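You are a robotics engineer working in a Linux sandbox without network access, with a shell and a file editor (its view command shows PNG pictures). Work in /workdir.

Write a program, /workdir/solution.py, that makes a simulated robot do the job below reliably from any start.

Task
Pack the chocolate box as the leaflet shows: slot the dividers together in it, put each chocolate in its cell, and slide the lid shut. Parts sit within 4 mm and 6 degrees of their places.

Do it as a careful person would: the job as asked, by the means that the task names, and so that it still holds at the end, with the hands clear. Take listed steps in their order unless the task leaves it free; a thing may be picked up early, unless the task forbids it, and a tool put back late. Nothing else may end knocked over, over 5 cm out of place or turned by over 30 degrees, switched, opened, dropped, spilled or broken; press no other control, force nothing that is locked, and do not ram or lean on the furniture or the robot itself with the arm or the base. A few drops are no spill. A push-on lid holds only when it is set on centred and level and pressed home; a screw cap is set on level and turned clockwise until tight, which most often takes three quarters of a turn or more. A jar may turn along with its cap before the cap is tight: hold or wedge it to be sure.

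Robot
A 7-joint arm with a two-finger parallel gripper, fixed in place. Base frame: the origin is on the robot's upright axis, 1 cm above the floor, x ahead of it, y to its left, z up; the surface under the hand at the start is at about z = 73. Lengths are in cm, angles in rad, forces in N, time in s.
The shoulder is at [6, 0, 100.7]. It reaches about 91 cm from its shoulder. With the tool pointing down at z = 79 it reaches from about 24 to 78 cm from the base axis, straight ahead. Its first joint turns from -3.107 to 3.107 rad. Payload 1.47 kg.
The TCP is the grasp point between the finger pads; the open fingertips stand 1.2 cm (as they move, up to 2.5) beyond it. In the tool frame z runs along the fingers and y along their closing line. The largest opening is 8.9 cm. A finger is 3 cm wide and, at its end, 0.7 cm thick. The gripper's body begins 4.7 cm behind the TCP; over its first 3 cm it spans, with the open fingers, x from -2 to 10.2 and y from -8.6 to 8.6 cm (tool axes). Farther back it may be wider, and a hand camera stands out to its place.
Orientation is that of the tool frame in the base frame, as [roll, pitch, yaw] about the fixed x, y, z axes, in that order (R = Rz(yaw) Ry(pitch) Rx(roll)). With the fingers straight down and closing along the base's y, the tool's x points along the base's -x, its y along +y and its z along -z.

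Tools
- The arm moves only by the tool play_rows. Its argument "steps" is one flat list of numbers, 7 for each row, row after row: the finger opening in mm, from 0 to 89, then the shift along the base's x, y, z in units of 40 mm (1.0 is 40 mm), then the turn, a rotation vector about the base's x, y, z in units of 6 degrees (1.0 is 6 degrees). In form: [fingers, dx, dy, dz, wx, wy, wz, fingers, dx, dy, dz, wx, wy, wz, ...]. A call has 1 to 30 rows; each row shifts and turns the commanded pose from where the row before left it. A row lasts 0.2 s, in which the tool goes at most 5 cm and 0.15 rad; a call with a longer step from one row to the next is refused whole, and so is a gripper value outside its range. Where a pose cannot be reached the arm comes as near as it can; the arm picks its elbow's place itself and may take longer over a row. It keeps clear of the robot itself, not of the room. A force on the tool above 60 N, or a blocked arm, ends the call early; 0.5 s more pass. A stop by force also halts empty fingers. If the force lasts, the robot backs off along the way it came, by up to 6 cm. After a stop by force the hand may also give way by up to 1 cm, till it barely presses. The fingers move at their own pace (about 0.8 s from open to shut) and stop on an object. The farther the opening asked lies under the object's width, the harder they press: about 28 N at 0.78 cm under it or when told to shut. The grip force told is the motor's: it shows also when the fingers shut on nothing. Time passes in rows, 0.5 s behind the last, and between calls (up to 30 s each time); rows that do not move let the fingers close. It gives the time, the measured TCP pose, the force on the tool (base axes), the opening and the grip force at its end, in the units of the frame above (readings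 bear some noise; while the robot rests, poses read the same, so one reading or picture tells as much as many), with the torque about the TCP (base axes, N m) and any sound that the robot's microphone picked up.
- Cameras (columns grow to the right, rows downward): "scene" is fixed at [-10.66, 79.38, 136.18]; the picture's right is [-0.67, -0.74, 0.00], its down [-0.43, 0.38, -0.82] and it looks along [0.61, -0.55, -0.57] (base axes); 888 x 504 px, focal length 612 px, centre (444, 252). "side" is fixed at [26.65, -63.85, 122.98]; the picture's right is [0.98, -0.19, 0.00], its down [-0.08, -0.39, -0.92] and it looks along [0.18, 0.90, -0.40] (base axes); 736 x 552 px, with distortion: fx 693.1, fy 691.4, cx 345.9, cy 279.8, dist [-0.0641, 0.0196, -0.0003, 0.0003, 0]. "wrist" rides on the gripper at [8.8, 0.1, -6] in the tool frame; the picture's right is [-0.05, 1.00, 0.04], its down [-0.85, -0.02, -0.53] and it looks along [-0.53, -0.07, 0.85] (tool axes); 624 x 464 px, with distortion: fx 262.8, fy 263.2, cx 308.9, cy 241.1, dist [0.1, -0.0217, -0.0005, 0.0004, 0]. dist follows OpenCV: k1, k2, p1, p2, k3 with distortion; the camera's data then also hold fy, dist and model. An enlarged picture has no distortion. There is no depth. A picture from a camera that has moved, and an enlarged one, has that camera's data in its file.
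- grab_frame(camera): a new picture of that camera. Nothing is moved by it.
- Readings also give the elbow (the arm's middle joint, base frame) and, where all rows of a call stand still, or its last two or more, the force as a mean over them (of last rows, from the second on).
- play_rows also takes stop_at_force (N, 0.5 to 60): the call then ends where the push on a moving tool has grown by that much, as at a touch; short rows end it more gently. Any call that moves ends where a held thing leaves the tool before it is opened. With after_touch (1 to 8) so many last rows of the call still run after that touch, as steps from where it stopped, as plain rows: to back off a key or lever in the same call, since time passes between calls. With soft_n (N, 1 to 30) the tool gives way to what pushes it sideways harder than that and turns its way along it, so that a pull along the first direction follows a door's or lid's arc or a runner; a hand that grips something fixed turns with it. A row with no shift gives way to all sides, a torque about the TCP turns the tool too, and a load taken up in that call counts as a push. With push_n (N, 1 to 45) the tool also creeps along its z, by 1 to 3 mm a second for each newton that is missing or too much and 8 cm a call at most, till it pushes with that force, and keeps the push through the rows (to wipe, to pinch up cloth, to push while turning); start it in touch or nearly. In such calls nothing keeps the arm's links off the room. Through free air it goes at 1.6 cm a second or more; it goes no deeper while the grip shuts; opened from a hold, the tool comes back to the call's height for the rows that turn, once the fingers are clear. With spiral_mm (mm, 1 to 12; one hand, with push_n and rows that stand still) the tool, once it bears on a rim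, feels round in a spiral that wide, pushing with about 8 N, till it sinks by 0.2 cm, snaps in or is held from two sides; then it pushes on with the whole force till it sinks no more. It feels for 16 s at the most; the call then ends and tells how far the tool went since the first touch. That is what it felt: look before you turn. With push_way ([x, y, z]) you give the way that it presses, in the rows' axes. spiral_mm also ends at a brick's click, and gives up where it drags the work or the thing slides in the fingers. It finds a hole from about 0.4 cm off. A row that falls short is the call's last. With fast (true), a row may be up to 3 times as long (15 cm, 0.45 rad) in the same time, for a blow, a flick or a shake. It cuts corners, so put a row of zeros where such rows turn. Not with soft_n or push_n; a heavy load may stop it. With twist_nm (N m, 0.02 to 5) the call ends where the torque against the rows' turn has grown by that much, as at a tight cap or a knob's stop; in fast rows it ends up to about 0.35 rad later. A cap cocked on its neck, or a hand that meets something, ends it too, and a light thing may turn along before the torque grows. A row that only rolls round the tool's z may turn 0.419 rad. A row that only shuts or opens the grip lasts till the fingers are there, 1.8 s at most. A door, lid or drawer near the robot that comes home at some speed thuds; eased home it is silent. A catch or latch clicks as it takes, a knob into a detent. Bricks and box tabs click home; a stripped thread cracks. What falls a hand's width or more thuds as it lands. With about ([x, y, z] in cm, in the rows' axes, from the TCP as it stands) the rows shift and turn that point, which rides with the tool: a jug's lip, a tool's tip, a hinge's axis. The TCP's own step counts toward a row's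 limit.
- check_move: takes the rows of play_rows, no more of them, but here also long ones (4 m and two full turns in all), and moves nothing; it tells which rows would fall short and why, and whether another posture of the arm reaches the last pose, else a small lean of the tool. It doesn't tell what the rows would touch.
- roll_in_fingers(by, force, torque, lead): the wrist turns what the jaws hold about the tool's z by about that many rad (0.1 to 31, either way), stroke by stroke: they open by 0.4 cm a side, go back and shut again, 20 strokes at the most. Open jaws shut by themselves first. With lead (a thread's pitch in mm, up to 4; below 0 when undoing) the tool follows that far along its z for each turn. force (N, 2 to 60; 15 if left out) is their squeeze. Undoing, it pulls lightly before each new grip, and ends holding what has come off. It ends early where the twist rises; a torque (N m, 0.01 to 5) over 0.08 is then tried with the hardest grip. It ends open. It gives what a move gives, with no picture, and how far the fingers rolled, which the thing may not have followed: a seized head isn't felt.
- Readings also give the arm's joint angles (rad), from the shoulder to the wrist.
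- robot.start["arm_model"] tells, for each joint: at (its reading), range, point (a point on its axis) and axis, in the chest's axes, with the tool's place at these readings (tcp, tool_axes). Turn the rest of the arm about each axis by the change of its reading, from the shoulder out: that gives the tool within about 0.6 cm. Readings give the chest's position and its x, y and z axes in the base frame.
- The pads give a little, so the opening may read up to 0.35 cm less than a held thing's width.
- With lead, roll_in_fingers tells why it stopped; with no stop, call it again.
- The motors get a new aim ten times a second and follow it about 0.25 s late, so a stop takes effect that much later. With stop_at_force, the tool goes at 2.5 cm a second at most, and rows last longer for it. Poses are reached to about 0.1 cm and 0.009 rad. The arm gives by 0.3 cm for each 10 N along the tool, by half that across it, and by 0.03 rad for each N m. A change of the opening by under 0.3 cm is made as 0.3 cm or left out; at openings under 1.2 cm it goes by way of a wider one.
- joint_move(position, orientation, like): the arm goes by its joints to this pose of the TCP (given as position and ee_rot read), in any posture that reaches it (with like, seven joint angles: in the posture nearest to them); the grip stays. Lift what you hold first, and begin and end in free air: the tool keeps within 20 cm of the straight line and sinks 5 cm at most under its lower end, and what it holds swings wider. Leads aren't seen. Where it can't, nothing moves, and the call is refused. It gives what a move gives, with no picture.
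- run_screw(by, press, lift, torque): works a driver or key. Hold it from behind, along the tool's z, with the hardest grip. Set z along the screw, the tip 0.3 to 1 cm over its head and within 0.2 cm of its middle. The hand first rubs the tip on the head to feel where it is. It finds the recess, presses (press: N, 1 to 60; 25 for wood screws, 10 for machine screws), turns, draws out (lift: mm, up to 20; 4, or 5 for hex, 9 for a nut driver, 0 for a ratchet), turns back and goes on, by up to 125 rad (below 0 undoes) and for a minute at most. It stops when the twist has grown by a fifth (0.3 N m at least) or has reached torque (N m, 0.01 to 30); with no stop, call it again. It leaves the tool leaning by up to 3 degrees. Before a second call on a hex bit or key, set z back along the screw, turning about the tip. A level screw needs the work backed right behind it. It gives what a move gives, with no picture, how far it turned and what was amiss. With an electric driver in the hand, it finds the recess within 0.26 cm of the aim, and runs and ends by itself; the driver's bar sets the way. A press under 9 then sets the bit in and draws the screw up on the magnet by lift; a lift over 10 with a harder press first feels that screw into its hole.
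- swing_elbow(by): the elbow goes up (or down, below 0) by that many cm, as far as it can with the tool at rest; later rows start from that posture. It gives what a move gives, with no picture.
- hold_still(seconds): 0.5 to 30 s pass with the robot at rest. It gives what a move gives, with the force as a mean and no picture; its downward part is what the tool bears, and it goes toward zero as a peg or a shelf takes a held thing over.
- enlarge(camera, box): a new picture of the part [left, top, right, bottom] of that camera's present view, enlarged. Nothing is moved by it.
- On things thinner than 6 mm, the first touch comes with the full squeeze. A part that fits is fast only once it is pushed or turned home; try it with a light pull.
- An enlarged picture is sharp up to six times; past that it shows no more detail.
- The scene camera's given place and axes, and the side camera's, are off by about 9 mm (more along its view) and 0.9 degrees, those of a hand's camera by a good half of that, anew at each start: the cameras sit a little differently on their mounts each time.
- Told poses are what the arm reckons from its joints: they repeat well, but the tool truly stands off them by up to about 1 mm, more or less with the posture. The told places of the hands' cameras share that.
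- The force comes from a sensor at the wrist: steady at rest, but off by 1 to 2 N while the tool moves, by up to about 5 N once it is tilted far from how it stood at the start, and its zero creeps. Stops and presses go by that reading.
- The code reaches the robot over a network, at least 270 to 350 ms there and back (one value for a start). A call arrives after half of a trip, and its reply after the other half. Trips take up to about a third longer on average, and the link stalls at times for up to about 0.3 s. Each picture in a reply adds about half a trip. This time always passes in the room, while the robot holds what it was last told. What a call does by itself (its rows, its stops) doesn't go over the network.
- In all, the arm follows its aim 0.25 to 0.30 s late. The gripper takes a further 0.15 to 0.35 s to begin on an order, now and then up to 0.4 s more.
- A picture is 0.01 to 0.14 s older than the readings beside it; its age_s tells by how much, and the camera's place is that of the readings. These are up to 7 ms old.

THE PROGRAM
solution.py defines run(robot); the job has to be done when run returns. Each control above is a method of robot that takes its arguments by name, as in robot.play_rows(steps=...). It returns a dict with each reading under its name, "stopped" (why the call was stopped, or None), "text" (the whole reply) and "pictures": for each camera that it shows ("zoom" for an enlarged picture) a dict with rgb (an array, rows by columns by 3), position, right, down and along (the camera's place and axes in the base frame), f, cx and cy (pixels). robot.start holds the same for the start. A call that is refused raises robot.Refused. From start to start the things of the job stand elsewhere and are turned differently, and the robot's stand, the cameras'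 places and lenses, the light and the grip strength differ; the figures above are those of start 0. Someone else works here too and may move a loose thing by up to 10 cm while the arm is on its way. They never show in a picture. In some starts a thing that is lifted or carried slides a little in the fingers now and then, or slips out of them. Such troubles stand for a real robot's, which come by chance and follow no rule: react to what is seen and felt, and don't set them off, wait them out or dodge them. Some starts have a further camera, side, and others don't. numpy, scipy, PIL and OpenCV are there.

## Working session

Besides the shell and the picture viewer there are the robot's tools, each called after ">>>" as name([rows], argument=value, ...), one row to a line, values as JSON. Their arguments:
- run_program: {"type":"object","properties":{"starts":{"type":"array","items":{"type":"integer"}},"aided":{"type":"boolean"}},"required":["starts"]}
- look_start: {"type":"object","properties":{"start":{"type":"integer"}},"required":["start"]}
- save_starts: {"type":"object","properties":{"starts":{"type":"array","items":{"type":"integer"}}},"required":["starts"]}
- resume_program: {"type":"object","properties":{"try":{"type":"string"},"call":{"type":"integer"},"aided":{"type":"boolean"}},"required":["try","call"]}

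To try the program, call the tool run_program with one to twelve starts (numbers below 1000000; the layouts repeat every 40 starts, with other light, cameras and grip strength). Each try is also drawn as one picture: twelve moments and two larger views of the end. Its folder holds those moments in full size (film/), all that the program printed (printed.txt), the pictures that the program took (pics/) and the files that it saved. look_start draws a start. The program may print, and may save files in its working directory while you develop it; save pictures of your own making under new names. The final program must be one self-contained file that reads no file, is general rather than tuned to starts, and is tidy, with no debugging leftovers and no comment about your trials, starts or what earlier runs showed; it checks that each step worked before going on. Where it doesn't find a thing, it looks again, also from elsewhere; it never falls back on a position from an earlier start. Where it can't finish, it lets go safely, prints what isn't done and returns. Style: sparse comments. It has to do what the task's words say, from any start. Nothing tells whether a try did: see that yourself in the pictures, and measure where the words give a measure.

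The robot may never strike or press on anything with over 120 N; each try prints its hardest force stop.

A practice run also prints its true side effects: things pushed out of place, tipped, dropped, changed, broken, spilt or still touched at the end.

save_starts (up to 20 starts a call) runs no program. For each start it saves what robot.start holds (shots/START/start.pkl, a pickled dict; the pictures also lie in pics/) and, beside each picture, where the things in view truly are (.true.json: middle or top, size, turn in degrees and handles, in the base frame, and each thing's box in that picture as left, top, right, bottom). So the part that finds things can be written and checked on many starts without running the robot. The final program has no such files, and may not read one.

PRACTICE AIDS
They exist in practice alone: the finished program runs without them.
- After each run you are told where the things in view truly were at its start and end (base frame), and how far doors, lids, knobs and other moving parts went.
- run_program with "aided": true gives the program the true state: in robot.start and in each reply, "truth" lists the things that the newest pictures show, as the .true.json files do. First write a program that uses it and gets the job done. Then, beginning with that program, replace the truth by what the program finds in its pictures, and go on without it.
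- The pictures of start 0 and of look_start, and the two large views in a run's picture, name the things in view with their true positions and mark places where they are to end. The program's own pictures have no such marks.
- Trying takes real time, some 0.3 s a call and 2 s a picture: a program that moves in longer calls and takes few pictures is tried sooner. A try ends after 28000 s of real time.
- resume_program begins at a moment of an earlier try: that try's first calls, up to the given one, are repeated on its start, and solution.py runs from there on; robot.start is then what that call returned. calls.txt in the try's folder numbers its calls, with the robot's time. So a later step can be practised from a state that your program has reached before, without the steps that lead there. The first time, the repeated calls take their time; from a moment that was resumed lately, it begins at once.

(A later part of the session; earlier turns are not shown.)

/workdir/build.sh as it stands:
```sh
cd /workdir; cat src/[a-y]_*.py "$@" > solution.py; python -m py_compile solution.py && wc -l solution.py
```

```bash
cd /workdir && cat src/j_job.py && sed -n 1,290p src/k_steps.py
```

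```text
# ---------------------------------------------------------------- the bench

def around(pose, half, margin, height=0.0):
    return pose(lattice((-half[0] - margin, half[0] + margin), (-half[1] - margin, half[1] + margin), (height,)))


class Bench:
    """What is known of the work place, and the handling that all steps share."""

    def __init__(self, robot):
        self.arm = Arm(robot)
        self.eyes = Eyes(self.arm)
        scene = self.eyes.camera("scene")
        self.middle = self.arm.bearing(scene.on_level([scene.centre], self.arm.table)[0])
        self.overview, self.box, self.scale, self.kinds, self.source = [], None, 0.96, None, None
        self.watching = []

    def survey(self, shift=0.0, radius=62):
        """Looks down on the table from three high places."""
        arm, views = self.arm, []
        arm.asked = WIDE
        arm.lift_elbow(3)
        bearings = self.middle + (shift + vec(-30, 0, 30)) * DEG
        for bearing in bearings[::1 if arm.bearing(arm.pose.p) < bearings[1] else -1]:
            spot = flat(arm.shoulder) + radius * toward(bearing) + arm.table * Z
            with suppress(Trouble):
                views.append(self.eyes.look_from(ring(spot, 60), 50, off=22 * DEG))
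        self.overview = views
        return views

    def surveys(self):
        """The overview at hand, then fresh ones from other places."""
        if self.overview:
            yield self.overview
        for shift, radius in ((0, 62), (15, 48), (-35, 60), (35, 60)):
            if self.survey(shift, radius):
                yield self.overview

    def read_leaflet(self):
        arm, eyes = self.arm, self.eyes

        def charts(view):
            readings = (read_chart(view, *guess) for guess in chart_guesses(view, arm.table, arm.shoulder))
            return filter(None, readings)

        fixed = [eyes.camera(name) for name in eyes.fixed]
        for view in itertools.chain(fixed, itertools.chain.from_iterable(self.surveys())):
            for pose, size, _ in charts(view):
                arm.leaflet = pose, size * SHEET_SPAN
                close = eyes.look_from(ring(pose.p, 20), 46, -0.45 * toward(arm.bearing(pose.p)), off=8 * DEG)
                for pose, size, self.kinds in charts(close):
                    arm.leaflet = pose, size * SHEET_SPAN
                    return
        raise Trouble("the leaflet's chart cannot be read")

    def measure_box(self):
        """Finds the box, and by it the kit's scale, the table's height and the wrist camera's place."""
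        arm, eyes = self.arm, self.eyes
        for overview in self.surveys():
            fits = [box_in([view], arm.table, view.on_level([view.centre], arm.table)[0], 36, self.scale, 2.0)
                    for view in overview]
            box, score = strongest(fits)
            if score < 0.45:
                continue
            box = level(flat(box.p) + arm.table * Z, box.yaw)
            corners, bearing = around(box, BOX_HALF, 2, 3), arm.bearing(box.p)
            views = [eyes.look_from(corners, distance, turn(Z * bearing) @ slant, bearing + yaw)
                     for distance, slant, yaw in ((36, 0 * Z, -1.2), (17, -0.45 * Y, -0.5), (16, 0.4 * X, 0),
                                                  (30, 0.45 * Y, 0.5), (20, 0 * Z, 1.3))]
            _, box, scale, score = strongest(calibrate(views + overview, pose, self.scale, 1.5)
                                             for pose in (box, box.reversed()))
            note('calibration', score, scale * 19.6, box.p, box.yaw / DEG, _.p)
            if score > 0.6:
                correction, self.box, self.scale, _ = calibrate(views + overview, self.touched(box, scale), scale, 0.02)
                note('recalibration', _, self.scale * 19.6, self.box.p, correction.p)
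                arm.table, eyes.correction["wrist"] = self.box.p[2], correction
                self.overview = [view.placed(view.pose @ correction) for view in overview]
                return
        raise Trouble("the box cannot be found")

    def touched(self, box, scale):
        """The box's pose with its height set right by a touch on its floor."""
        arm = self.arm
        poses = [box @ Pose(spot + fingertip(1.9) * Z, pointing_down(yaw)) for yaw in np.arange(4) * math.pi / 2
                 for spot in scale * lattice((-5, 0, 5), (0,), (BOX_FLOOR,))]
        with suppress(Trouble):
            pose = cheapest([(arm.effort(pose) + 0.1 * pose.gap(arm.pose)[1], pose) for pose in poses], "")
            self.hover(pose, 1.9)
            if not arm.feel(pose.moved(0.6 * Z)):
                free = arm.weigh()
                arm.feel(pose.moved(-0.3 * Z), 25, 0.3)
                if arm.weigh() - free > 1.5:
                    note('touch', arm.pose.p - pose.p, arm.reply['force'][2] - free)
                    return box.moved((arm.pose.p - pose.p) * Z)
        return box

    def track_box(self, view, outline=BOX_RIM, enough=0.62):
        """Updates the box's place from a view; False if it is not where it was."""
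        guesses = [self.box.moved(x * self.box.x) for x in (0, -0.7, 0.7, -1.4)]
        box, score = strongest(fit(outline, self.scale, guess, [view], (0.5, 0.5, 0.1, 0, 0, 0.04)) for guess in guesses)
        note('box', score, box.p - self.box.p, level=2)
        if score > enough:
            self.box = box
        return score > enough

    def look_at_box(self, slant=0 * Z, distance=20, beyond=0.0):
        """A close view of the box, which is searched for if it has been moved."""
        for attempt in range(3):
            corners = around(self.box.moved(beyond / 2 * self.box.x), BOX_HALF + beyond / 2 * X, 1, 3)
            bearing = self.arm.bearing(self.box.p)
            yaw = bearing + (wrap(heading(self.box.y) - bearing, math.pi) if beyond else 0)
            view = self.eyes.look_from(corners, distance, self.box.R @ slant, yaw, (22 if beyond else 18) * DEG)
            if self.track_box(view, BOX_SIDES, 0.7) if beyond else self.track_box(view):
                return view
            wide = self.eyes.look_from(ring(self.box.p, 24), 36 + 6 * attempt)
            box, score = box_in([wide], self.arm.table, self.box.p, 14 + 6 * attempt, self.scale)
            note('box searched', score, box.p - self.box.p)
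            if score > 0.5:
                self.box = box if box.x @ self.box.x > 0 else box.reversed()
        raise Trouble("the box has gone out of sight")

    def afar(self, name, beyond):
        return self.eyes.look(around(self.box.moved(beyond / 2 * self.box.x), BOX_HALF + beyond / 2 * X, 4, 4), name)

    def from_afar(self, beyond=0.0):
        """Views by those fixed cameras that see the box well enough to have their places corrected by it."""
        eyes, views, self.watching = self.eyes, [], []
        for name in eyes.fixed:
            view = self.afar(name, beyond)
            pose, score = aligned(view, self.box, self.scale)
            note('aligned', name, score, view.pose.inv()(pose.p), level=2)
            if score > 0.65:
                eyes.correction[name] = eyes.correction[name] @ view.pose.inv() @ pose
                views.append(view.placed(pose))
                self.watching.append(name)
        return views

    def shoved(self):
        """How far the box has given way along its length, as the fixed cameras see it."""
        before = self.box
        views = [self.afar(name, 10) for name in self.watching]
        fits = [fit(BOX_RIM, self.scale, before.moved(-back * before.x), [view], (0.5, 0.5, 0, 0, 0, 0.05))
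                for view in views for back in np.arange(-3, 3.6, 0.35)]
        self.box, score = strongest([(before, 0.55)] + fits)
        note('shoved', score, before.inv()(self.box.p), wrap(self.box.yaw - before.yaw) / DEG)
        return (before.p - self.box.p) @ before.x

    def box_points(self):
        return BOX_RIM.at(self.box, self.scale).points

    def hover(self, pose, opening):
        """Brings the empty hand over a grip."""
        arm = self.arm
        arm.rise(CARRY)
        arm.asked = opening
        arm.travel(self.above(pose, HOVER))

    def above(self, pose, height):
        return pose.moved((self.arm.table + height - pose.p[2]) * Z)

    def take(self, pose, width, closed=0.0, slack=0.35):
        """Goes down from over the grip, shuts the fingers and checks what is between them."""
        arm, opening = self.arm, self.arm.asked
        arm.settle(self.above(pose, arm.pose.p[2] - arm.table), 0.07, 4)
        if arm.feel(pose, 4.5) and arm.pose.p[2] > pose.p[2] + 0.3:
            raise Trouble("the fingers met something on the way down")
        arm.jaws(closed)
        self.source = arm.pose, opening
        note('took', arm.opening, width, arm.reply['finger_force'], arm.pose.p - pose.p, level=2)
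        if abs(arm.opening - width) > slack or arm.reply["finger_force"] < 1.2:
            raise Trouble("the fingers did not get hold of the part")

    def let_go(self, opening):
        self.source, self.arm.load = None, NO_LOAD
        with suppress(Slipped):
            self.arm.jaws(opening)

    def put_back(self):
        """Returns what the fingers hold to where it came from and lifts the hand."""
        arm = self.arm
        if self.source:
            pose, opening = self.source
            try:
                if arm.pose.gap(pose)[0] > 0.5:
                    arm.rise(CARRY, 1.0)
                    arm.travel(self.above(pose, CARRY), 2.5)
                    arm.settle(self.above(pose, HOVER))
                    arm.feel(pose)
            except Trouble as trouble:
                print(f"While putting a part back: {trouble}.")
            self.let_go(opening)
        arm.rise(CARRY)


# ---------------------------------------------------------------- the steps

class Step:
    """A piece of the job: `act` works at it and `done` looks whether it is finished."""

    name, tries = "", 6

    def __init__(self, bench):
        self.bench, self.arm, self.eyes, self.scale = bench, bench.arm, bench.eyes, bench.scale

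    def run(self):
        for _ in range(self.tries):
            try:
                self.act()
            except Trouble as trouble:
                print(f"{self.name}: {trouble}.")
                note('at', self.arm.pose.p, self.arm.reply['time'], self.arm.reply['stopped'])
                if isinstance(trouble, Slipped) and self.bench.source:
                    self.bench.let_go(self.bench.source[1])
                self.bench.put_back()
            if self.done():
                return
        raise Trouble("it did not work after several attempts")


def bare_table(view, plan, box, scale):
    """Each grid point's distance from anything but the table top and the box."""
    colour = np.log(cv2.GaussianBlur(plan.picture(view, view.colour, box.p[2]), (0, 0), 0.8) + 8)
    tint = np.dstack([colour[..., 0] - colour[..., 1], colour[..., 2] - colour[..., 1], colour[..., 1]])
    beyond = (abs(box.inv()(plan.ground)) - scale * BOX_HALF)[..., :2].max(2)
    usual = np.nanmedian(tint[(beyond > 2) & (beyond < 7)], 0)
    bare = (abs(tint - usual + (0, 0, 0.15)) < (0.06, 0.06, 0.4)).all(2)
    bare = ndimage.median_filter(bare, 3) | (beyond < 1.8)
    return ndimage.distance_transform_edt(np.pad(bare, 1))[1:-1, 1:-1] * plan.cell


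class PlaceBox(Step):
    """Moves the box, only if need be: so that the lid can be slid in, or back to where it stood."""

    name, tries = "Making room for the lid", 3

    def __init__(self, bench, home=None):
        super().__init__(bench)
        self.home = home

    def awkward(self, box):
        def at(x, yaws):
            return min(self.arm.effort(box @ Pose(vec(x, 0, 8), pointing_down(yaw))) for yaw in yaws)

        across = math.pi / 2, -math.pi / 2
        lid = min(at(10, [yaw]) + at(31, [yaw]) for yaw in across)
        astray = 0 if self.home is None else norm(box.p - self.home)
        return lid if math.isinf(lid) else lid + at(-7, across) + at(0, (0, math.pi)) + max(0, astray - 1)

    def done(self):
        return self.awkward(self.bench.box) < 4

    def act(self):
        bench, arm = self.bench, self.arm
        if self.done():
            return
        arm.asked = WIDE
        goal, grip, lift = self.choose(self.eyes.look_from(ring(bench.box.p, 40), 42))
        bench.look_at_box()
        note('moving box', goal.p - bench.box.p, wrap(goal.yaw - bench.box.yaw) / DEG, lift)
        bench.hover(bench.box @ grip, 1.9)
        if not bench.track_box(self.eyes.look()):
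            raise Trouble("the box is no longer where it was")
        bench.take(bench.box @ grip, BOX_WALL * self.scale)
        try:
            arm.line(arm.pose.moved(lift * Z), 1.0)
            arm.line((goal @ grip).moved(lift * Z), 1.2)
            arm.feel(goal @ grip, 6, 0.3)
        finally:
            held = arm.pose @ grip.inv()
            bench.box = level(flat(held.p) + arm.table * Z, held.yaw)
            bench.let_go(1.9)
            bench.look_at_box()

    def choose(self, view):
        """The nearest easy place for the box, the grip on its wall and how high to lift it."""
        box, scale = self.bench.box, self.scale
        plan = Plan(box.p, 30, 0.3)
        free = bare_table(view, plan, box, scale)
        foot = scale * BOX_HALF * lattice(np.linspace(-1, 1, 15), np.linspace(-1, 1, 9))
        walls = [pair for side in (1, -1) for pair in grips(scale * vec(0, side * 4.975, 3.55), BOX_WALL)]
        places = []
        for shift, degrees in itertools.product(lattice(range(-12, 13, 2), range(-12, 13, 2)), range(-140, 141, 10)):
            goal = level(box.p + shift, box.yaw + degrees * DEG)
            room = free[plan.index(goal(foot))].min()
            if room > 0.8:
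                cost = 0.1 * norm(shift) + (norm(shift) > 4.5) + abs(degrees) / 60 + max(0, 1.8 - room)
                places.append((cost, goal))
        options = []
        for cost, goal in sorted(places, key=lambda place: place[0]):
            if options and cost > min(option[0] for option in options):
                break
            cost += self.awkward(goal)
            if math.isfinite(cost):
                way = [box.blend(goal, share) for share in np.linspace(0, 1, 11)]
                clear = min(free[plan.index(pose(foot))].min() for pose in way) > 0.6
                options += [(cost + 2 * (not clear) + lean + self.arm.effort(*(pose @ grip for pose in way[::2])) / 3,
                             (goal, grip, 0.7 if clear else 4.8)) for lean, grip in walls if lean < 1.6]
        return cheapest(options, "there is no room to turn the box")


class Divider(Step):
    """Takes a divider off the block and pushes it down between the box's ribs."""

    def __init__(self, bench, stock, length, x):
        super().__init__(bench)
        self.stock, self.length = stock, length
        self.name = "The long divider" if length == LONG else f"Short divider {SLOTS.index(x) + 1}"
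        self.seat = level(self.scale * vec(x, 0, BOX_FLOOR + DIVIDER_HIGH), 0 if length == LONG else math.pi / 2)
        self.in_slot = None

    def done(self):
        view = self.bench.look_at_box(self.slant())
        seat, fits = self.bench.box @ self.seat, []
        for height, pitch in itertools.product(np.arange(0, 2.9, 0.4), (0, -1.4, 1.4)):
            guess = seat.nudged(vec(0, 0, height, 0, pitch / self.length, 0))
            pose, score = fit(divider_top(self.length, ends=False), self.scale, guess, [view],
                              (0, 0, 0.3, 0, 0.08, 0), (0.25, 0.2, 0.15, 0.1))
            fits.append((score * min(1.0, 1.5 * shine([view], pose, 0.8 * self.length)), pose))
        score, pose = max(fits, key=lambda pair: pair[0])
        self.in_slot = pose if score > 0.5 else None
        note(self.name, score, pose.p[2] - seat.p[2], pose.tilt, level=2)
        return score > 0.5 and pose.p[2] - seat.p[2] + abs(pose.x[2]) * self.length / 2 < 0.28

    def slant(self):
        """Looking across the divider shows how high it stands."""
        outward = self.bench.box.R.T @ toward(self.arm.bearing(self.bench.box.p))
        return 0.55 * self.seat.y * (1 if self.seat.y @ outward > 0 else -1)

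    def act(self):
        if self.in_slot is None:
            self.insert(self.fetch())
        else:
            self.press()

    def seats(self, grip):
        seat = self.bench.box @ self.seat
        return [(self.arm.effort(pose @ grip, self.bench.above(pose @ grip, CARRY)), pose)
                for pose in (seat, seat.reversed())]

    def choose(self, standing):
        options = []
        for length, part in standing:
            if length != self.length:
                continue
            others = [divider_top(size).at(pose, self.scale).points for size, pose in standing if pose is not part]
            obstacles = np.vstack(others + [self.bench.box_points()])
            spots = (2.3, -2.3, 0, 6.7, -6.7) if length == LONG else (2.2, -2.2, 0)
            for x, depth in itertools.product(spots, (1.1, 0.6)):
                for lean, grip in grips(vec(x * self.scale, 0, -depth), DIVIDER_THICK):
                    cost = (lean + min(cost for cost, _ in self.seats(grip)) + (depth < 1) + 0.4 * abs(abs(x) - 2.2)
                            + 0.7 * (x * grip.x[0] > 0))
                    for skew in (0, 4, -4, 8, -8, 12, -12):
                        pose = skewed(part @ grip, skew)
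                        effort = self.arm.effort(pose, self.bench.above(pose, HOVER))
                        room = finger_room(pose, 1.3, obstacles)
                        if math.isfinite(effort) and room > 0.05:
                            options.append((cost + effort + abs(skew) / 2 + 8 * max(0, 0.35 - room), (part, grip, skew)))
                            break
        return cheapest(options, "no divider can be gripped")

    def fetch(self):
        bench = self.bench
        part, grip, skew = self.choose(self.stock.find(self.length))
        note('grip', grip.p, grip.tilt / DEG, skew, level=2)
        bench.hover(skewed(part @ grip, skew), 1.3)
        view = self.eyes.look(around(part, (self.length / 2, 0), 1))
        part, score = fit(divider_top(self.length), self.scale, part, [view], (0.1, 0.2, 0, 0, 0, 0.03), (0.25, 0.2, 0.15, 0.1))
        score *= min(1.0, 1.5 * shine([view], part, self.length * self.scale))
        note('hover', score, level=2)
        if score < 0.45:
            raise Trouble("the divider is no longer where it was")
        bench.take(skewed(part @ grip, skew), DIVIDER_THICK * self.scale, slack=0.17 + abs(skew) / 40)
        grip = part.inv() @ skewed(self.arm.pose, -skew)
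        self.arm.rise(CARRY, 1.0)
        return grip

    def insert(self, grip):
        bench, arm, scale = self.bench, self.arm, self.scale
        seat = bench.box.inv() @ cheapest(self.seats(grip), "the slot is out of reach")
        clear = (BOX_TOP - BOX_FLOOR) * scale + 0.5
        arm.travel(bench.above(bench.box @ seat @ grip, CARRY), 3.0)
        for aside, along in ((0, 0), (0, 0), (0.1, 0.1), (-0.1, -0.1), (0.15, -0.2), (-0.15, 0.2)):
            arm.line((bench.box @ seat @ grip).moved(clear * Z))
            view = self.eyes.look()
            if not bench.track_box(view):
                bench.look_at_box()
                arm.travel(bench.above(bench.box @ seat @ grip, CARRY), 3.0)
                continue
            grip = self.in_hand(view, grip)
            goal = bench.box @ seat @ grip.moved(vec(along, aside, 0))
            if self.lower(goal):
                return bench.let_go(1.3)
            note('blocked', arm.pose.p - goal.p, arm.reply['force'])
        raise Trouble("the divider does not go between the ribs")

    def lower(self, goal):
        """Goes just past the rim, the ribs' tops and the notches in turn; False if one of them bears."""
        arm, scale = self.arm, self.scale
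        for height, tolerance in ((BOX_TOP - BOX_FLOOR, 0.06), (DIVIDER_HIGH, 0.045), (DIVIDER_HIGH / 2, None)):
            if tolerance:
                ready = goal.moved((height * scale + 0.35) * Z)
                arm.play([ready])
                arm.settle(ready, tolerance, self.length / 2)
            free = arm.weigh()
            if arm.feel(goal.moved((height * scale - 0.45) * Z), 5, 0.3) or arm.weigh() - free > 0.9:
                return False
            note('lower', height, arm.pose.p - goal.p, arm.reply['force'][2] - free)
        arm.feel(goal.moved(-0.1 * Z), 6, 0.3)
        note('gap', arm.pose.p - goal.p, arm.reply['force'], level=2)
        return True

    def in_hand(self, view, grip):
        """The grip as it is now, since the divider may have slid."""
        expected = self.arm.pose @ grip.inv()
        part, score = held_divider(view, self.bench.from_afar(), self.length, self.scale, expected, grip(2 * Z))
        note('in hand', score, expected.inv()(part.p), turn_of(expected.R.T @ part.R), level=2)
        if self.arm.opening < 0.12:
            raise Slipped("the divider is no longer in the fingers")
        return part.inv() @ self.arm.pose if score > 0.5 else grip

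    def press(self):
        """Presses a divider that stands high in its slot with the shut fingertips."""
        bench, arm, top = self.bench, self.arm, self.in_slot
        x = math.copysign(min(abs(top.x[2]) * 30, 0.25 * self.length), top.x[2])
        seat = bench.box @ self.seat
        poses = [(lean, seat @ grip) for lean, grip in grips(x * X, 0, np.arange(4) * math.pi / 2)]
        pose = cheapest([(3 * lean + arm.effort(pose), pose) for lean, pose in poses], "the slot is out of reach")
        arm.asked = 0
        arm.travel(bench.above(pose, CARRY))
        arm.feel(pose.moved(-0.4 * Z), 15, 0.3)


class DividerStock:
    """The dividers that are not yet in the box."""

    def __init__(self, bench):
        self.bench, self.spot, self.across = bench, None, None

    def spots(self):
        bench = self.bench
        if self.spot is not None:
            yield self.spot
        for views in bench.surveys():
            known = [(bench.box.p, 13)] + [(spot, 13) for spot in (lid_spot(bench, views), sweets_spot(bench, views))
                                           if spot is not None]
            yield from clutter(views, bench.box.p, bench.arm.table, known)[:2]

    def find(self, length):
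        bench = self.bench
        bench.arm.asked = WIDE
        for spot in self.spots():
            if bench.arm.radius(spot) > 92:
                continue
            across = toward(bench.arm.bearing(spot) + 0.9) if self.across is None else self.across
            views = bench.eyes.look_twice(spot, 14, across=across)
            if self.across is None:
                views.append(bench.eyes.look_from(ring(spot, 14), 27, 0.3 * np.cross(across, Z)))
            found = dividers_in(views, spot, 16, bench.arm.table, bench.scale, [length, SHORT, SHORT, SHORT])
            found = [(size, pose) for size, pose in found if (abs(bench.box.inv()(pose.p)) > BOX_HALF)[:2].any()]
            note('dividers', len(found), level=2)
            if any(size == length for size, _ in found):
                self.spot, self.across = np.mean([pose.p for _, pose in found], 0), found[0][1].y
                return found
        raise Trouble("no such divider is to be seen")


def sweets_spot(bench, views, kind=None):
    """The middle of the chocolates that the overview shows outside the box."""
    height = bench.arm.table + PLATTER * bench.scale
    found = [pair for view in views
             for pair in chocolates_in([view], view.on_level([view.centre * (1, 0.8)], height)[0], 34, bench.scale)]
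    spots = np.array([pose.p for sort, pose in found if sort in ((kind,) if kind else ("red", "gold"))
                      and (abs(bench.box.inv()(pose.p)) > BOX_HALF + 1)[:2].any()]).reshape(-1, 3)
    if not len(spots):
        return None
    near = np.linalg.norm(spots[:, None] - spots, axis=2) < 18
    return spots[near[near.sum(1).argmax()]].mean(0)


def lid_spot(bench, views):
    height = bench.arm.table + 1.4
    lid, score = strongest(lid_in([view], view.on_level([view.centre * (1, 0.8)], height)[0], 34, bench.scale)
                           for view in views)
    return lid.p if score > 0.65 else None
```

```bash
cd /workdir && sed -n 290,667p src/k_steps.py
```

```text
    return lid.p if score > 0.65 else None


class Platter:
    """The chocolates that are not yet in the box."""

    def __init__(self, bench):
        self.bench, self.spot = bench, None

    def spots(self, kind):
        if self.spot is not None:
            yield self.spot
        for views in self.bench.surveys():
            spot = sweets_spot(self.bench, views, None if self.spot is None else kind)
            if spot is not None:
                yield spot

    def find(self, kind):
        bench = self.bench
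        bench.arm.asked = WIDE
        for spot in self.spots(kind):
            spot = flat(spot) + (bench.arm.table + PLATTER * bench.scale) * Z
            views = bench.eyes.look_twice(spot, 17, 29)
            found = [(sort, Pose(flat(pose.p) + spot[2] * Z) if -0.35 < pose.p[2] - spot[2] else pose)
                     for sort, pose in chocolates_in(views, spot, 18, bench.scale, 0.8)
                     if (abs(bench.box.inv()(pose.p)) > BOX_HALF + 1)[:2].any()]
            note('sweets', len(found), level=2)
            if any(sort == kind for sort, _ in found):
                self.spot = np.mean([pose.p for _, pose in found], 0)
                return found
        raise Trouble(f"no {kind} chocolate is to be seen")


class Chocolate(Step):
    """Takes a chocolate gently and lets it into its cell from just above the dividers."""

    def __init__(self, bench, platter, index):
        super().__init__(bench)
        self.platter, self.kind, self.cell = platter, bench.kinds[index], self.scale * CELLS[index]
        self.name = f"Chocolate {index + 1} ({self.kind})"
        self.width = 2.8 * self.scale
        self.loose, self.height = self.width + 0.35, GRIP_HEIGHTS[self.kind]
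        along = np.arange(-9.5, 9.5, 0.12)
        walls = [lattice(along, (-4.6, 4.6, -5.1, 5.1), (3.3, 4, BOX_TOP)), lattice((-9.05, -9.5), along, (3.3, 4, BOX_TOP)),
                 lattice((9.05, 9.5), along, (GROOVE,)), lattice(along, (-0.15, 0.15), (3.3,)),
                 lattice(np.add.outer(SLOTS, (-0.15, 0.15)).ravel(), along, (3.3,)), lattice(along[::4], along[::4], (2.9,))]
        walls = self.scale * np.vstack(walls) - self.cell
        self.walls = walls[np.linalg.norm(flat(walls), axis=1) < 3.8]

    def done(self):
        view = self.bench.look_at_box(flat(self.cell) / 20)
        cell = self.bench.box(self.cell)
        pose, score = fit_chocolate([view], self.kind, self.scale, Pose(cell))
        there = score > 0.6 and kind_at([view], pose, self.scale) == self.kind
        note(self.name, score, there, (pose.p - cell) @ self.bench.box.R, level=2 if there and norm(pose.p - cell) < 0.25 else 1)
        return there

    def act(self):
        self.insert(self.fetch())

    def drops(self, grip):
        """Tool poses that hold the chocolate as low in its cell as the fingers can go, with their costs."""
        falls, options = np.arange(0.4, 4.6, 0.04), []
        for yaw in np.arange(8) * 45 * DEG:
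            turned = level(0 * Z, yaw - heading(grip.y)) @ grip
            room = finger_room(turned, self.loose, self.walls - falls[:, None, None] * Z)
            fall = falls[room < 0.07].max() + 0.1
            pose = self.bench.box @ turned.moved(self.cell + fall * Z)
            options.append((4 * fall + self.arm.effort(pose, self.bench.above(pose, CARRY)), pose))
        return options

    def choose(self, sweets):
        """The chocolate and the grip; one near the fingers' edge lets them go down beside the box's walls."""
        holds, options = [], []
        upright = grips(self.height * self.scale * Z, self.width, [0])
        for (lean, grip), offset in itertools.product(upright, (0, 1, -1)):
            grip = grip.moved(1.05 * offset * grip.x)
            holds.append((1.5 * lean + 0.5 * abs(offset) + min(cost for cost, _ in self.drops(grip)), grip))
        for kind, part in sweets:
            if kind != self.kind:
                continue
            others = [ring(pose(self.scale * height * Z), self.scale * radius) for sort, pose in sweets
                      if pose is not part for radius, height in CUP + PROFILES[sort]]
            obstacles = np.vstack(others + [self.bench.box_points(), ring(part.p, 3.2, 40)])
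            for (cost, grip), yaw in itertools.product(holds, np.arange(24) * 15 * DEG):
                pose = part @ level(0 * Z, yaw) @ grip
                room = finger_room(pose, self.width + 0.8, obstacles)
                if room > 0.05:
                    cost += self.arm.effort(pose, self.bench.above(pose, HOVER)) + 4 * max(0, 0.7 - room)
                    options.append((cost + 0.1 * abs(self.arm.posture(pose)[2]), (part, part.inv() @ pose)))
        return cheapest(options, "no such chocolate can be gripped")

    def fetch(self):
        bench = self.bench
        part, grip = self.choose(self.platter.find(self.kind))
        bench.hover(part @ grip, self.width + 0.8)
        view = self.eyes.look(ring(part(Z), 4))
        seen, score = fit_chocolate([view], self.kind, self.scale, part)
        note('hover', score, seen.p - part.p, grip.tilt / DEG, level=2)
        if score < 0.65:
            raise Trouble("the chocolate is no longer where it was")
        self.height = max(0.9, self.height - 0.15)  # should another attempt be needed, it grips deeper
        bench.take(seen @ grip, self.width, self.width - 0.4)
        grip = seen.inv() @ self.arm.pose
        self.arm.rise(CARRY, 1.0)
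        return grip.moved(-grip.y * (grip.p @ grip.y))

    def insert(self, grip):
        bench, arm = self.bench, self.arm
        for _ in range(3):
            arm.travel(bench.above(cheapest(self.drops(grip), "the cell is out of reach"), CARRY), 3.0)
            view = self.eyes.look()
            if bench.track_box(view):
                goal = min((pose for _, pose in self.drops(grip)), key=lambda pose: pose.gap(arm.pose)[1])
                for ready in (bench.above(goal, BOX_TOP + 3.4), goal.moved(0.4 * Z)):
                    if ready.p[2] > goal.p[2] and not arm.feel(ready, 4.5):
                        arm.settle(ready, 0.06, 3)
                arm.feel(goal, 4.5, 0.3)
                note('drop', arm.pose.p - goal.p, arm.reply['stopped'], arm.reply['finger_force'], arm.reply['force'][2], (goal @ grip.inv()).p[2] - bench.box(self.cell)[2], (grip.inv().p)[0])
                return bench.let_go(self.loose)
            bench.look_at_box()
        raise Trouble("the box does not stay in view")


class Lid(Step):
    """Takes the lid by its handle, feeds it into the grooves and pushes it shut."""

    name, tries = "The lid", 8

    def __init__(self, bench):
        super().__init__(bench)
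        self.shut = Pose(self.scale * vec(BOX_WALL - BOX_HALF[0] + LID_HALF[0], 0, GROOVE + LID_THICK))
        self.mouth = (2 * BOX_HALF[0] - BOX_WALL) * self.scale
        self.handle = Pose(self.scale * flat(HANDLE))
        self.tips = lattice((-9,), (-4.5, 4.5))
        self.spot, self.in_grooves, self.home = None, None, None

    def in_box(self, out, lift=0.0):
        """The lid's pose when it lacks this much of being shut."""
        return self.bench.box @ self.shut.moved(out * X + lift * Z)

    def done(self):
        self.arm.asked = WIDE
        view, fits = self.bench.look_at_box(distance=30, beyond=12), []
        for out in np.arange(0, self.mouth - 5, 0.5):
            lid, score = fit_lid([view], self.scale, self.in_box(out), (0.4, 0.1, 0.05, 0, 0, 0.01), LID_ENDS)
            window = math.prod(support([(view, edge.at(lid, self.scale))], 0.25, 0.35) for edge in LID_WINDOW)
            fits.append((lid, (0.9 + 0.1 * score) * window * has_handle([view], lid, self.scale)))
        lid, score = strongest(fits)
        out = self.in_box(0).inv()(lid.p)[0]
        self.in_grooves = out if score > 0.4 else None
        note('lid at', score, out)
        return score > 0.4 and out < 0.2

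    def act(self):
        if self.in_grooves is not None:
            return self.push(self.in_grooves)
        if self.home is None:
            self.home = self.bench.box.p
        lid = self.find()
        depth = self.depth(lid)
        if depth is None:
            PlaceBox(self.bench, self.home).run()
        elif depth > 4:
            return self.push(self.mouth - depth)
        options = self.options(lid)
        if all(math.isinf(cost) for cost, _ in options):
            return self.drag(lid)
        grip = self.fetch(lid, *cheapest(options, ""))
        if depth is None:
            return self.feed(grip)
        free = self.arm.weigh() - 0.4
        self.arm.play(self.arm.steps(self.arm.pose, self.in_box(self.mouth - depth, 0.1) @ grip, 0.5))
        self.bench.from_afar(10)
        self.slide(grip, depth, free)

    def depth(self, lid):
        """How far the lid's tip already sticks in the grooves, if it does."""
        x, y, z = self.in_box(self.mouth).inv()(lid(-self.scale * LID_HALF[0] * X)) + self.scale * LID_HALF[0] * X
        return -x if x < -0.2 and abs(y) < 0.7 and abs(z) < 0.55 and lid.x @ self.bench.box.x > 0.97 else None

    def find(self):
        bench = self.bench
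        self.arm.asked = WIDE
        for spot in itertools.chain([self.spot], (lid_spot(bench, views) for views in bench.surveys())):
            if spot is not None:
                views = self.eyes.look_twice(spot, 13)
                lid, score = strongest(lid_in(views, flat(spot) + (self.arm.table + height) * Z, 12, self.scale)
                                       for height in (1.2, 3.8))
                note('lid', score, level=2)
                if score > 0.65:
                    self.spot = lid.p
                    return lid
        raise Trouble("the lid is not to be seen")

    def width(self, grip):
        return 2 * self.scale * HANDLE_HALF[abs(grip.y).argmax()]

    def grips(self):
        """Grips across the handle and, at a price, on its ends."""
        tip = self.handle.p + 0.3 * Z
        for price, half, yaw in zip((0, 1.5), HANDLE_HALF, (math.pi / 2, 0)):
            for lean, grip in grips(tip, 2 * half * self.scale, (yaw, yaw + math.pi)):
                yield price + lean, grip.moved(1.15 * math.sin(grip.tilt) * Z)

    def options(self, lid):
        """Grips with their skews; only in the narrow grip does the lid turn to follow the pads."""
        options = []
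        for (cost, grip), skew in itertools.product(self.grips(), range(-15, 16, 3)):
            cost += abs(skew) / 3.5 * self.width(grip)
            grip = grip.moved((self.width(grip) / 2 + 0.7) * abs(skew) * DEG * Z)
            if abs(grip.y[1]) > 0.5:
                grip, skew = skewed(grip, skew), 0
            pose = skewed(lid @ grip, skew)
            cost += self.arm.effort(pose, self.bench.above(pose, HOVER),
                                    self.in_box(self.mouth - 8) @ grip, self.in_box(self.mouth + 2.5) @ grip)
            options.append((cost if cost < 20 else math.inf, (grip, skew)))
        return options

    def drag(self, lid):
        """Draws the lid nearer under the shut fingertips."""
        bench, arm = self.bench, self.arm
        bearing = arm.bearing(lid.p)
        pose = cheapest([(lean + arm.effort(pose, bench.above(pose, HOVER)) + 0.2 * norm(spot - lid.p), pose)
                         for spot in lid(lattice((-6, -4, -2, 0), (-2, 0, 2)))
                         for lean, pose in grips(spot, 0, [bearing])], "the lid is out of reach")
        bench.hover(pose, 0)
        arm.feel(pose.moved(-1.5 * Z), 3)
        arm.play(arm.steps(arm.pose, arm.pose.moved(-12 * toward(bearing)), 0.5), push_n=4, push_way=[0, 0, -1])
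        note('dragged', arm.reply['force'], arm.reply['stopped'])
        self.spot = lid.p - 12 * toward(bearing)

    def fetch(self, lid, grip, skew):
        bench, arm = self.bench, self.arm
        note('lid grip', self.width(grip), grip.tilt / DEG, skew, lid.tilt / DEG)
        bench.hover(skewed(lid @ grip, skew), self.width(grip) + 1.3)
        lid, score = fit(LID_FRAME, self.scale, lid, [self.eyes.look()], (0.5, 0.5, 0.05, 0, 0, 0.04))
        note('hover', score, level=2)
        if score < 0.55:
            raise Trouble("the lid is no longer where it was")
        bench.take(skewed(lid @ grip, skew), self.width(grip), slack=0.45 + abs(skew) / 40)
        return lid.inv() @ skewed(arm.pose, -skew)

    def locate(self, views, lid, slack, wide):
        """The lid's pose in the views; a wide search tries it drooping and rolled, the mildest first."""
        fits = [(lid, 0)]
        turns = lattice((0, -2, 2, -4, 4), np.arange(-9, 7.1, 0.75)) if wide else [0 * Z]
        for angles in sorted(turns, key=norm):
            if views and strongest(fits)[1] < 0.8:
                guess = lid @ self.handle.nudged(np.r_[0 * Z, angles * DEG]) @ self.handle.inv()
                pose, score = fit_lid(views, self.scale, guess, slack)
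                fits.append((pose, score - 0.03 * (wrap(pose.yaw - guess.yaw) / slack[5]) ** 2))
        seen, score = strongest(fits)
        if views: note('lid in hand', len(views), len(fits), score, lid.inv()(seen(-9 * X)) + 9 * X, turn_of(lid.R.T @ seen.R), level=2)
        return (seen, True) if score > 0.6 else (lid, False)

    def in_hand(self, grip):
        """The grip as it is now: the wrist camera shows how the lid sits, the others where its tip hangs."""
        close = [self.eyes.look()] if grip.x[0] < 0.5 else []
        lid, known = self.locate(close, self.arm.pose @ grip.inv(), (0.1, 0.5, 0.3, 0.08, 0.03, 0.03), True)
        afar = self.bench.from_afar(10)
        lid, seen = self.locate(afar, lid, (0.1, 0.1, 0.1, 0.008, 0.01 if known else 0.03, 0.007), not known)
        if (close or afar) and not (known or seen):
            raise Trouble("the lid does not sit right in the fingers")
        return lid.inv() @ self.arm.pose

    def feed(self, grip):
        """Brings the lid's tip into the grooves; where it misses them, the box gives way."""
        bench, arm = self.bench, self.arm
        arm.load = grip.inv()(around(Pose(), LID_HALF, 0))
        arm.rise(CARRY + 2, 1.0)
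        arm.travel(bench.above(self.in_box(self.mouth + 2.5) @ grip, CARRY + 2), 2.5)
        arm.line(self.in_box(self.mouth + 2.5, 0.5) @ grip, 1.0)
        for lift in (0.0, -0.1, 0.12):
            ready = self.in_box(self.mouth + 0.5, lift)
            for _ in range(4):
                grip = self.in_hand(grip)
                if abs((arm.pose @ grip.inv())(self.tips) - ready(self.tips)).max() < 0.11:
                    break
                arm.settle(ready @ grip, 0.05, 18)
            grip = self.touched(grip)
            arm.settle(ready @ grip, 0.05, 18)
            free = arm.weigh()
            stopped = arm.feel(arm.pose.moved(-2 * bench.box.x), 6, 0.3)
            depth = 1.5 - (bench.shoved() if bench.watching else self.shoved_by_feel(free))
            if not stopped and (depth > 0.85 or depth > 0.4 and arm.weigh() - free < -0.4):
                return self.slide(grip, depth, free)
            note('!! lid blocked', lift, depth)
            arm.line(self.in_box(self.mouth + 2.5, lift) @ grip, 0.6)
            bench.shoved()
        raise Trouble("the lid does not enter the grooves")

    def touched(self, grip):
        """The grip with the tip's height set right by a touch on top of the rails."""
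        arm, top, error = self.arm, (BOX_TOP - GROOVE) * self.scale, 0.0
        outside, inside = (self.in_box(self.mouth + out, top + 0.6) @ grip for out in (0.5, -1.3))
        arm.line(outside, 1.0)
        arm.line(inside, 1.0)
        free = arm.weigh()
        for drop in np.arange(0.3, 1.4, 0.2):
            arm.line(inside.moved(-drop * Z))
            bearing = arm.weigh() - free
            note('tip', ((arm.pose @ grip.inv())(-8 * X) - self.in_box(0, top).p)[2], bearing)
            if bearing > 0.6:
                error = ((arm.pose @ grip.inv())(-8 * X) - self.in_box(0, top).p)[2] + 0.05 * bearing
                break
        arm.line(inside, 1.0)
        arm.line(outside, 1.0)
        note('tip error', error)
        return self.handle.nudged(vec(0, 0, 0, 0, error / 16.3, 0)) @ self.handle.inv() @ grip

    def shoved_by_feel(self, free):
        """A tip that has entered is held down by the rails; any other has pushed the box along."""
        bench, arm, pose = self.bench, self.arm, self.arm.pose
        for lift in (0.25, 0.5, 0.75):
            arm.line(pose.moved(lift * Z))
            note('lifted', lift, arm.reply['force'][2] - free)
            if arm.weigh() - free < -0.8:
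                arm.line(pose)
                return 0.0
        bench.box = bench.box.moved(-1.5 * bench.box.x)
        return 1.5

    def slide(self, grip, depth, free):
        """Slides the lid on until the grooves can bear it; it must rest on the box, not lift it."""
        bench, arm = self.bench, self.arm
        track, shoved = (bench.box.inv() @ arm.pose).moved(depth * X), 0.0
        try:
            while depth + 1.2 * shoved < 7 and shoved < 3.5:
                for _ in range(3):
                    bearing = arm.weigh() - free
                    if bearing > -0.45:
                        break
                    track = track.moved(-0.2 * Z)
                    arm.line(bench.box @ track.moved(-depth * X))
                    note('lowered', bearing)
                track = track.moved(np.clip(0.06 * (bearing - 0.4), -0.05, 0.1) * Z)
                if arm.feel(bench.box @ track.moved(-(depth + 2.2) * X), 8, 0.45):
                    raise Trouble("the lid sticks in the grooves")
                way = max(0.0, bench.shoved())
                depth, shoved = depth + 2.2 - way, shoved + way
        finally:
            self.spot = (arm.pose @ grip.inv()).p
            bench.let_go(self.width(grip) + 1.3)

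    def push(self, out):
        """Straddles the handle and eases the lid home with the rear finger."""
        bench, arm = self.bench, self.arm
        grip = cheapest([(3 * cost + arm.effort(self.in_box(0) @ grip, self.in_box(out) @ grip), grip.moved(0.3 * Z))
                         for cost, grip in self.grips() if abs(grip.y[0]) > 0.5], "the lid's handle is out of reach")
        arm.asked = self.width(grip) + 1.6
        arm.travel(bench.above(self.in_box(out) @ grip, CARRY))
        if arm.feel(self.in_box(out) @ grip):
            raise Trouble("the fingers met something on the way down")
        arm.feel(self.in_box(-1.3) @ grip, 15, 0.35)
        note('pushed', arm.reply['force'], arm.reply['stopped'])
        arm.line(arm.pose.moved(0.6 * bench.box.x))


def run(robot):
    bench = Bench(robot)
    doing = "Looking over the table"
    try:
        bench.survey()
        bench.read_leaflet()
        bench.measure_box()
        stock, platter = DividerStock(bench), Platter(bench)
        steps = [PlaceBox(bench), Divider(bench, stock, LONG, 0.0)]
        steps += [Divider(bench, stock, SHORT, x) for x in SLOTS]
        steps += [Chocolate(bench, platter, index) for index in range(len(CELLS))]
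        steps += [Lid(bench)]
        for step in steps:
            doing = step.name
            step.run()
        print("The box is packed and its lid is shut.")
    except (Trouble, robot.Refused) as trouble:
        print(f"Not done from this step on. {doing}: {trouble}.")
    bench.put_back()
```

```bash
cd /workdir && bash build.sh exp/spy.py && cat exp/spy.py && cat dev/judge.py && cat exp/lidonly.py
```

```text
1908 solution.py


import pickle, traceback, sys
real_run = run
LOOKS, BENCH = [], []
class Spy:
    def __init__(s, robot): s.r = robot; s.start = robot.start; s.Refused = robot.Refused
    def __getattr__(s, name):
        def call(**k):
            r = getattr(s.r, name)(**k)
            CALLS.append(dict({a: b for a, b in r.items() if a != 'pictures'}, name=name, args=k))
            return r
        return call
def _init(self, robot, old=Bench.__init__):
    old(self, robot); BENCH.append(self)
Bench.__init__ = _init
def _look(self, points=None, name='wrist', old=Eyes.look):
    v = old(self, points, name); b = BENCH[0]; f = sys._getframe(1); tags = []; step = ''
    while f:
        tags.append(f.f_code.co_qualname)
        if isinstance(f.f_locals.get('self'), Step): step = f.f_locals['self'].name
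        f = f.f_back
    pr = lambda p: p and (p.p, p.R)
    LOOKS.append(dict(call=len(CALLS), cam=name, tags=tags[:7], step=step, pose=pr(v.pose), hidden=cv2.imencode('.png', v.hidden)[1], box=pr(b.box), scale=b.scale,
                      tool=pr(b.arm.pose), table=b.arm.table, kinds=b.kinds, fix={k: pr(p) for k, p in self.correction.items()}, leaflet=b.arm.leaflet and (pr(b.arm.leaflet[0]), b.arm.leaflet[1])))
    return v
Eyes.look = _look
import builtins
SAID = []
def print(*a, **k): SAID.append(' '.join(map(str, a))); note('!!', *a)
def run(robot):
    try: real_run(Spy(robot))
    except Exception: print(traceback.format_exc()[-900:])
    builtins.print(len(SAID) - 1, 'troubles;', SAID[-1])
    open('notes.txt', 'w').write('\n'.join(NOTES) + '\n'); pickle.dump(CALLS, open('calls.pkl', 'wb')); pickle.dump(LOOKS, open('looks.pkl', 'wb'))
from lib import *
def judge(th,kinds):
    b=named(th,'chocolate box')
    if not b: return 'no box'
    b=b[0]; s=max(b['size'])/19.6; box=level(vec(*b['centre'])-2.35*s*Z,b['yaw']*DEG); inv=box.inv(); out=[]
    def err(name,p,yaw=None):
        c=[(norm(inv(vec(*t['centre']))-p),max(t['tilt'],0 if yaw is None else abs(wrap((t['yaw']-b['yaw']-yaw)*DEG,math.pi))/DEG)) for t in th if t['name'].startswith(name)]
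        return min(c,default=(99,99))
    d=[err('long',s*vec(0,0,1.9),0)]+[err('short',s*vec(x,0,1.9),90) for x in SLOTS]
    H=dict(dark=1.3,gold=1.47,white=1.1,red=1.17)
    c=[err(k,s*(cell+H[k]*Z)) for k,cell in zip(kinds,CELLS)]
    l=[err('sliding',s*vec(.325,0,4.72),0)]
    m=[np.max(x,0) for x in (d,c,l)]
    return ('OK  ' if all(a<.4 and t<=6 for a,t in m) else 'BAD ')+' '.join('%s %.2f/%d'%(n,*v) for n,v in zip(('div','choc','lid'),m))
if __name__=='__main__':
  for d in sorted(glob.glob('/workdir/runs/%s*'%sys.argv[1])):
    C=pickle.load(open(d+'/calls.pkl','rb')); K=pickle.load(open(d+'/looks.pkl','rb'))
    th=C[K[-1]['call']-1].get('truth') if K else None
    print(d.split('/')[-1],judge(th,K[-1]['kinds']) if th and K[-1]['kinds'] else '')
    N=[x.strip() for x in open(d+'/notes.txt') if ('!!' in x or 'searched' in x or ' blocked [' in x or 'dragged' in x) and 'is packed' not in x]
    for x in N[:int(sys.argv[2]) if len(sys.argv)>2 else 5]: print('    ',x[:130])


def run(robot):
    bench = Bench(robot)
    try:
        bench.survey(); bench.read_leaflet(); bench.measure_box()
        Lid.tries = 6; Lid(bench).run()
        print('LID OK')
    except Trouble as t: print('FAILED', t)
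    bench.put_back()
```

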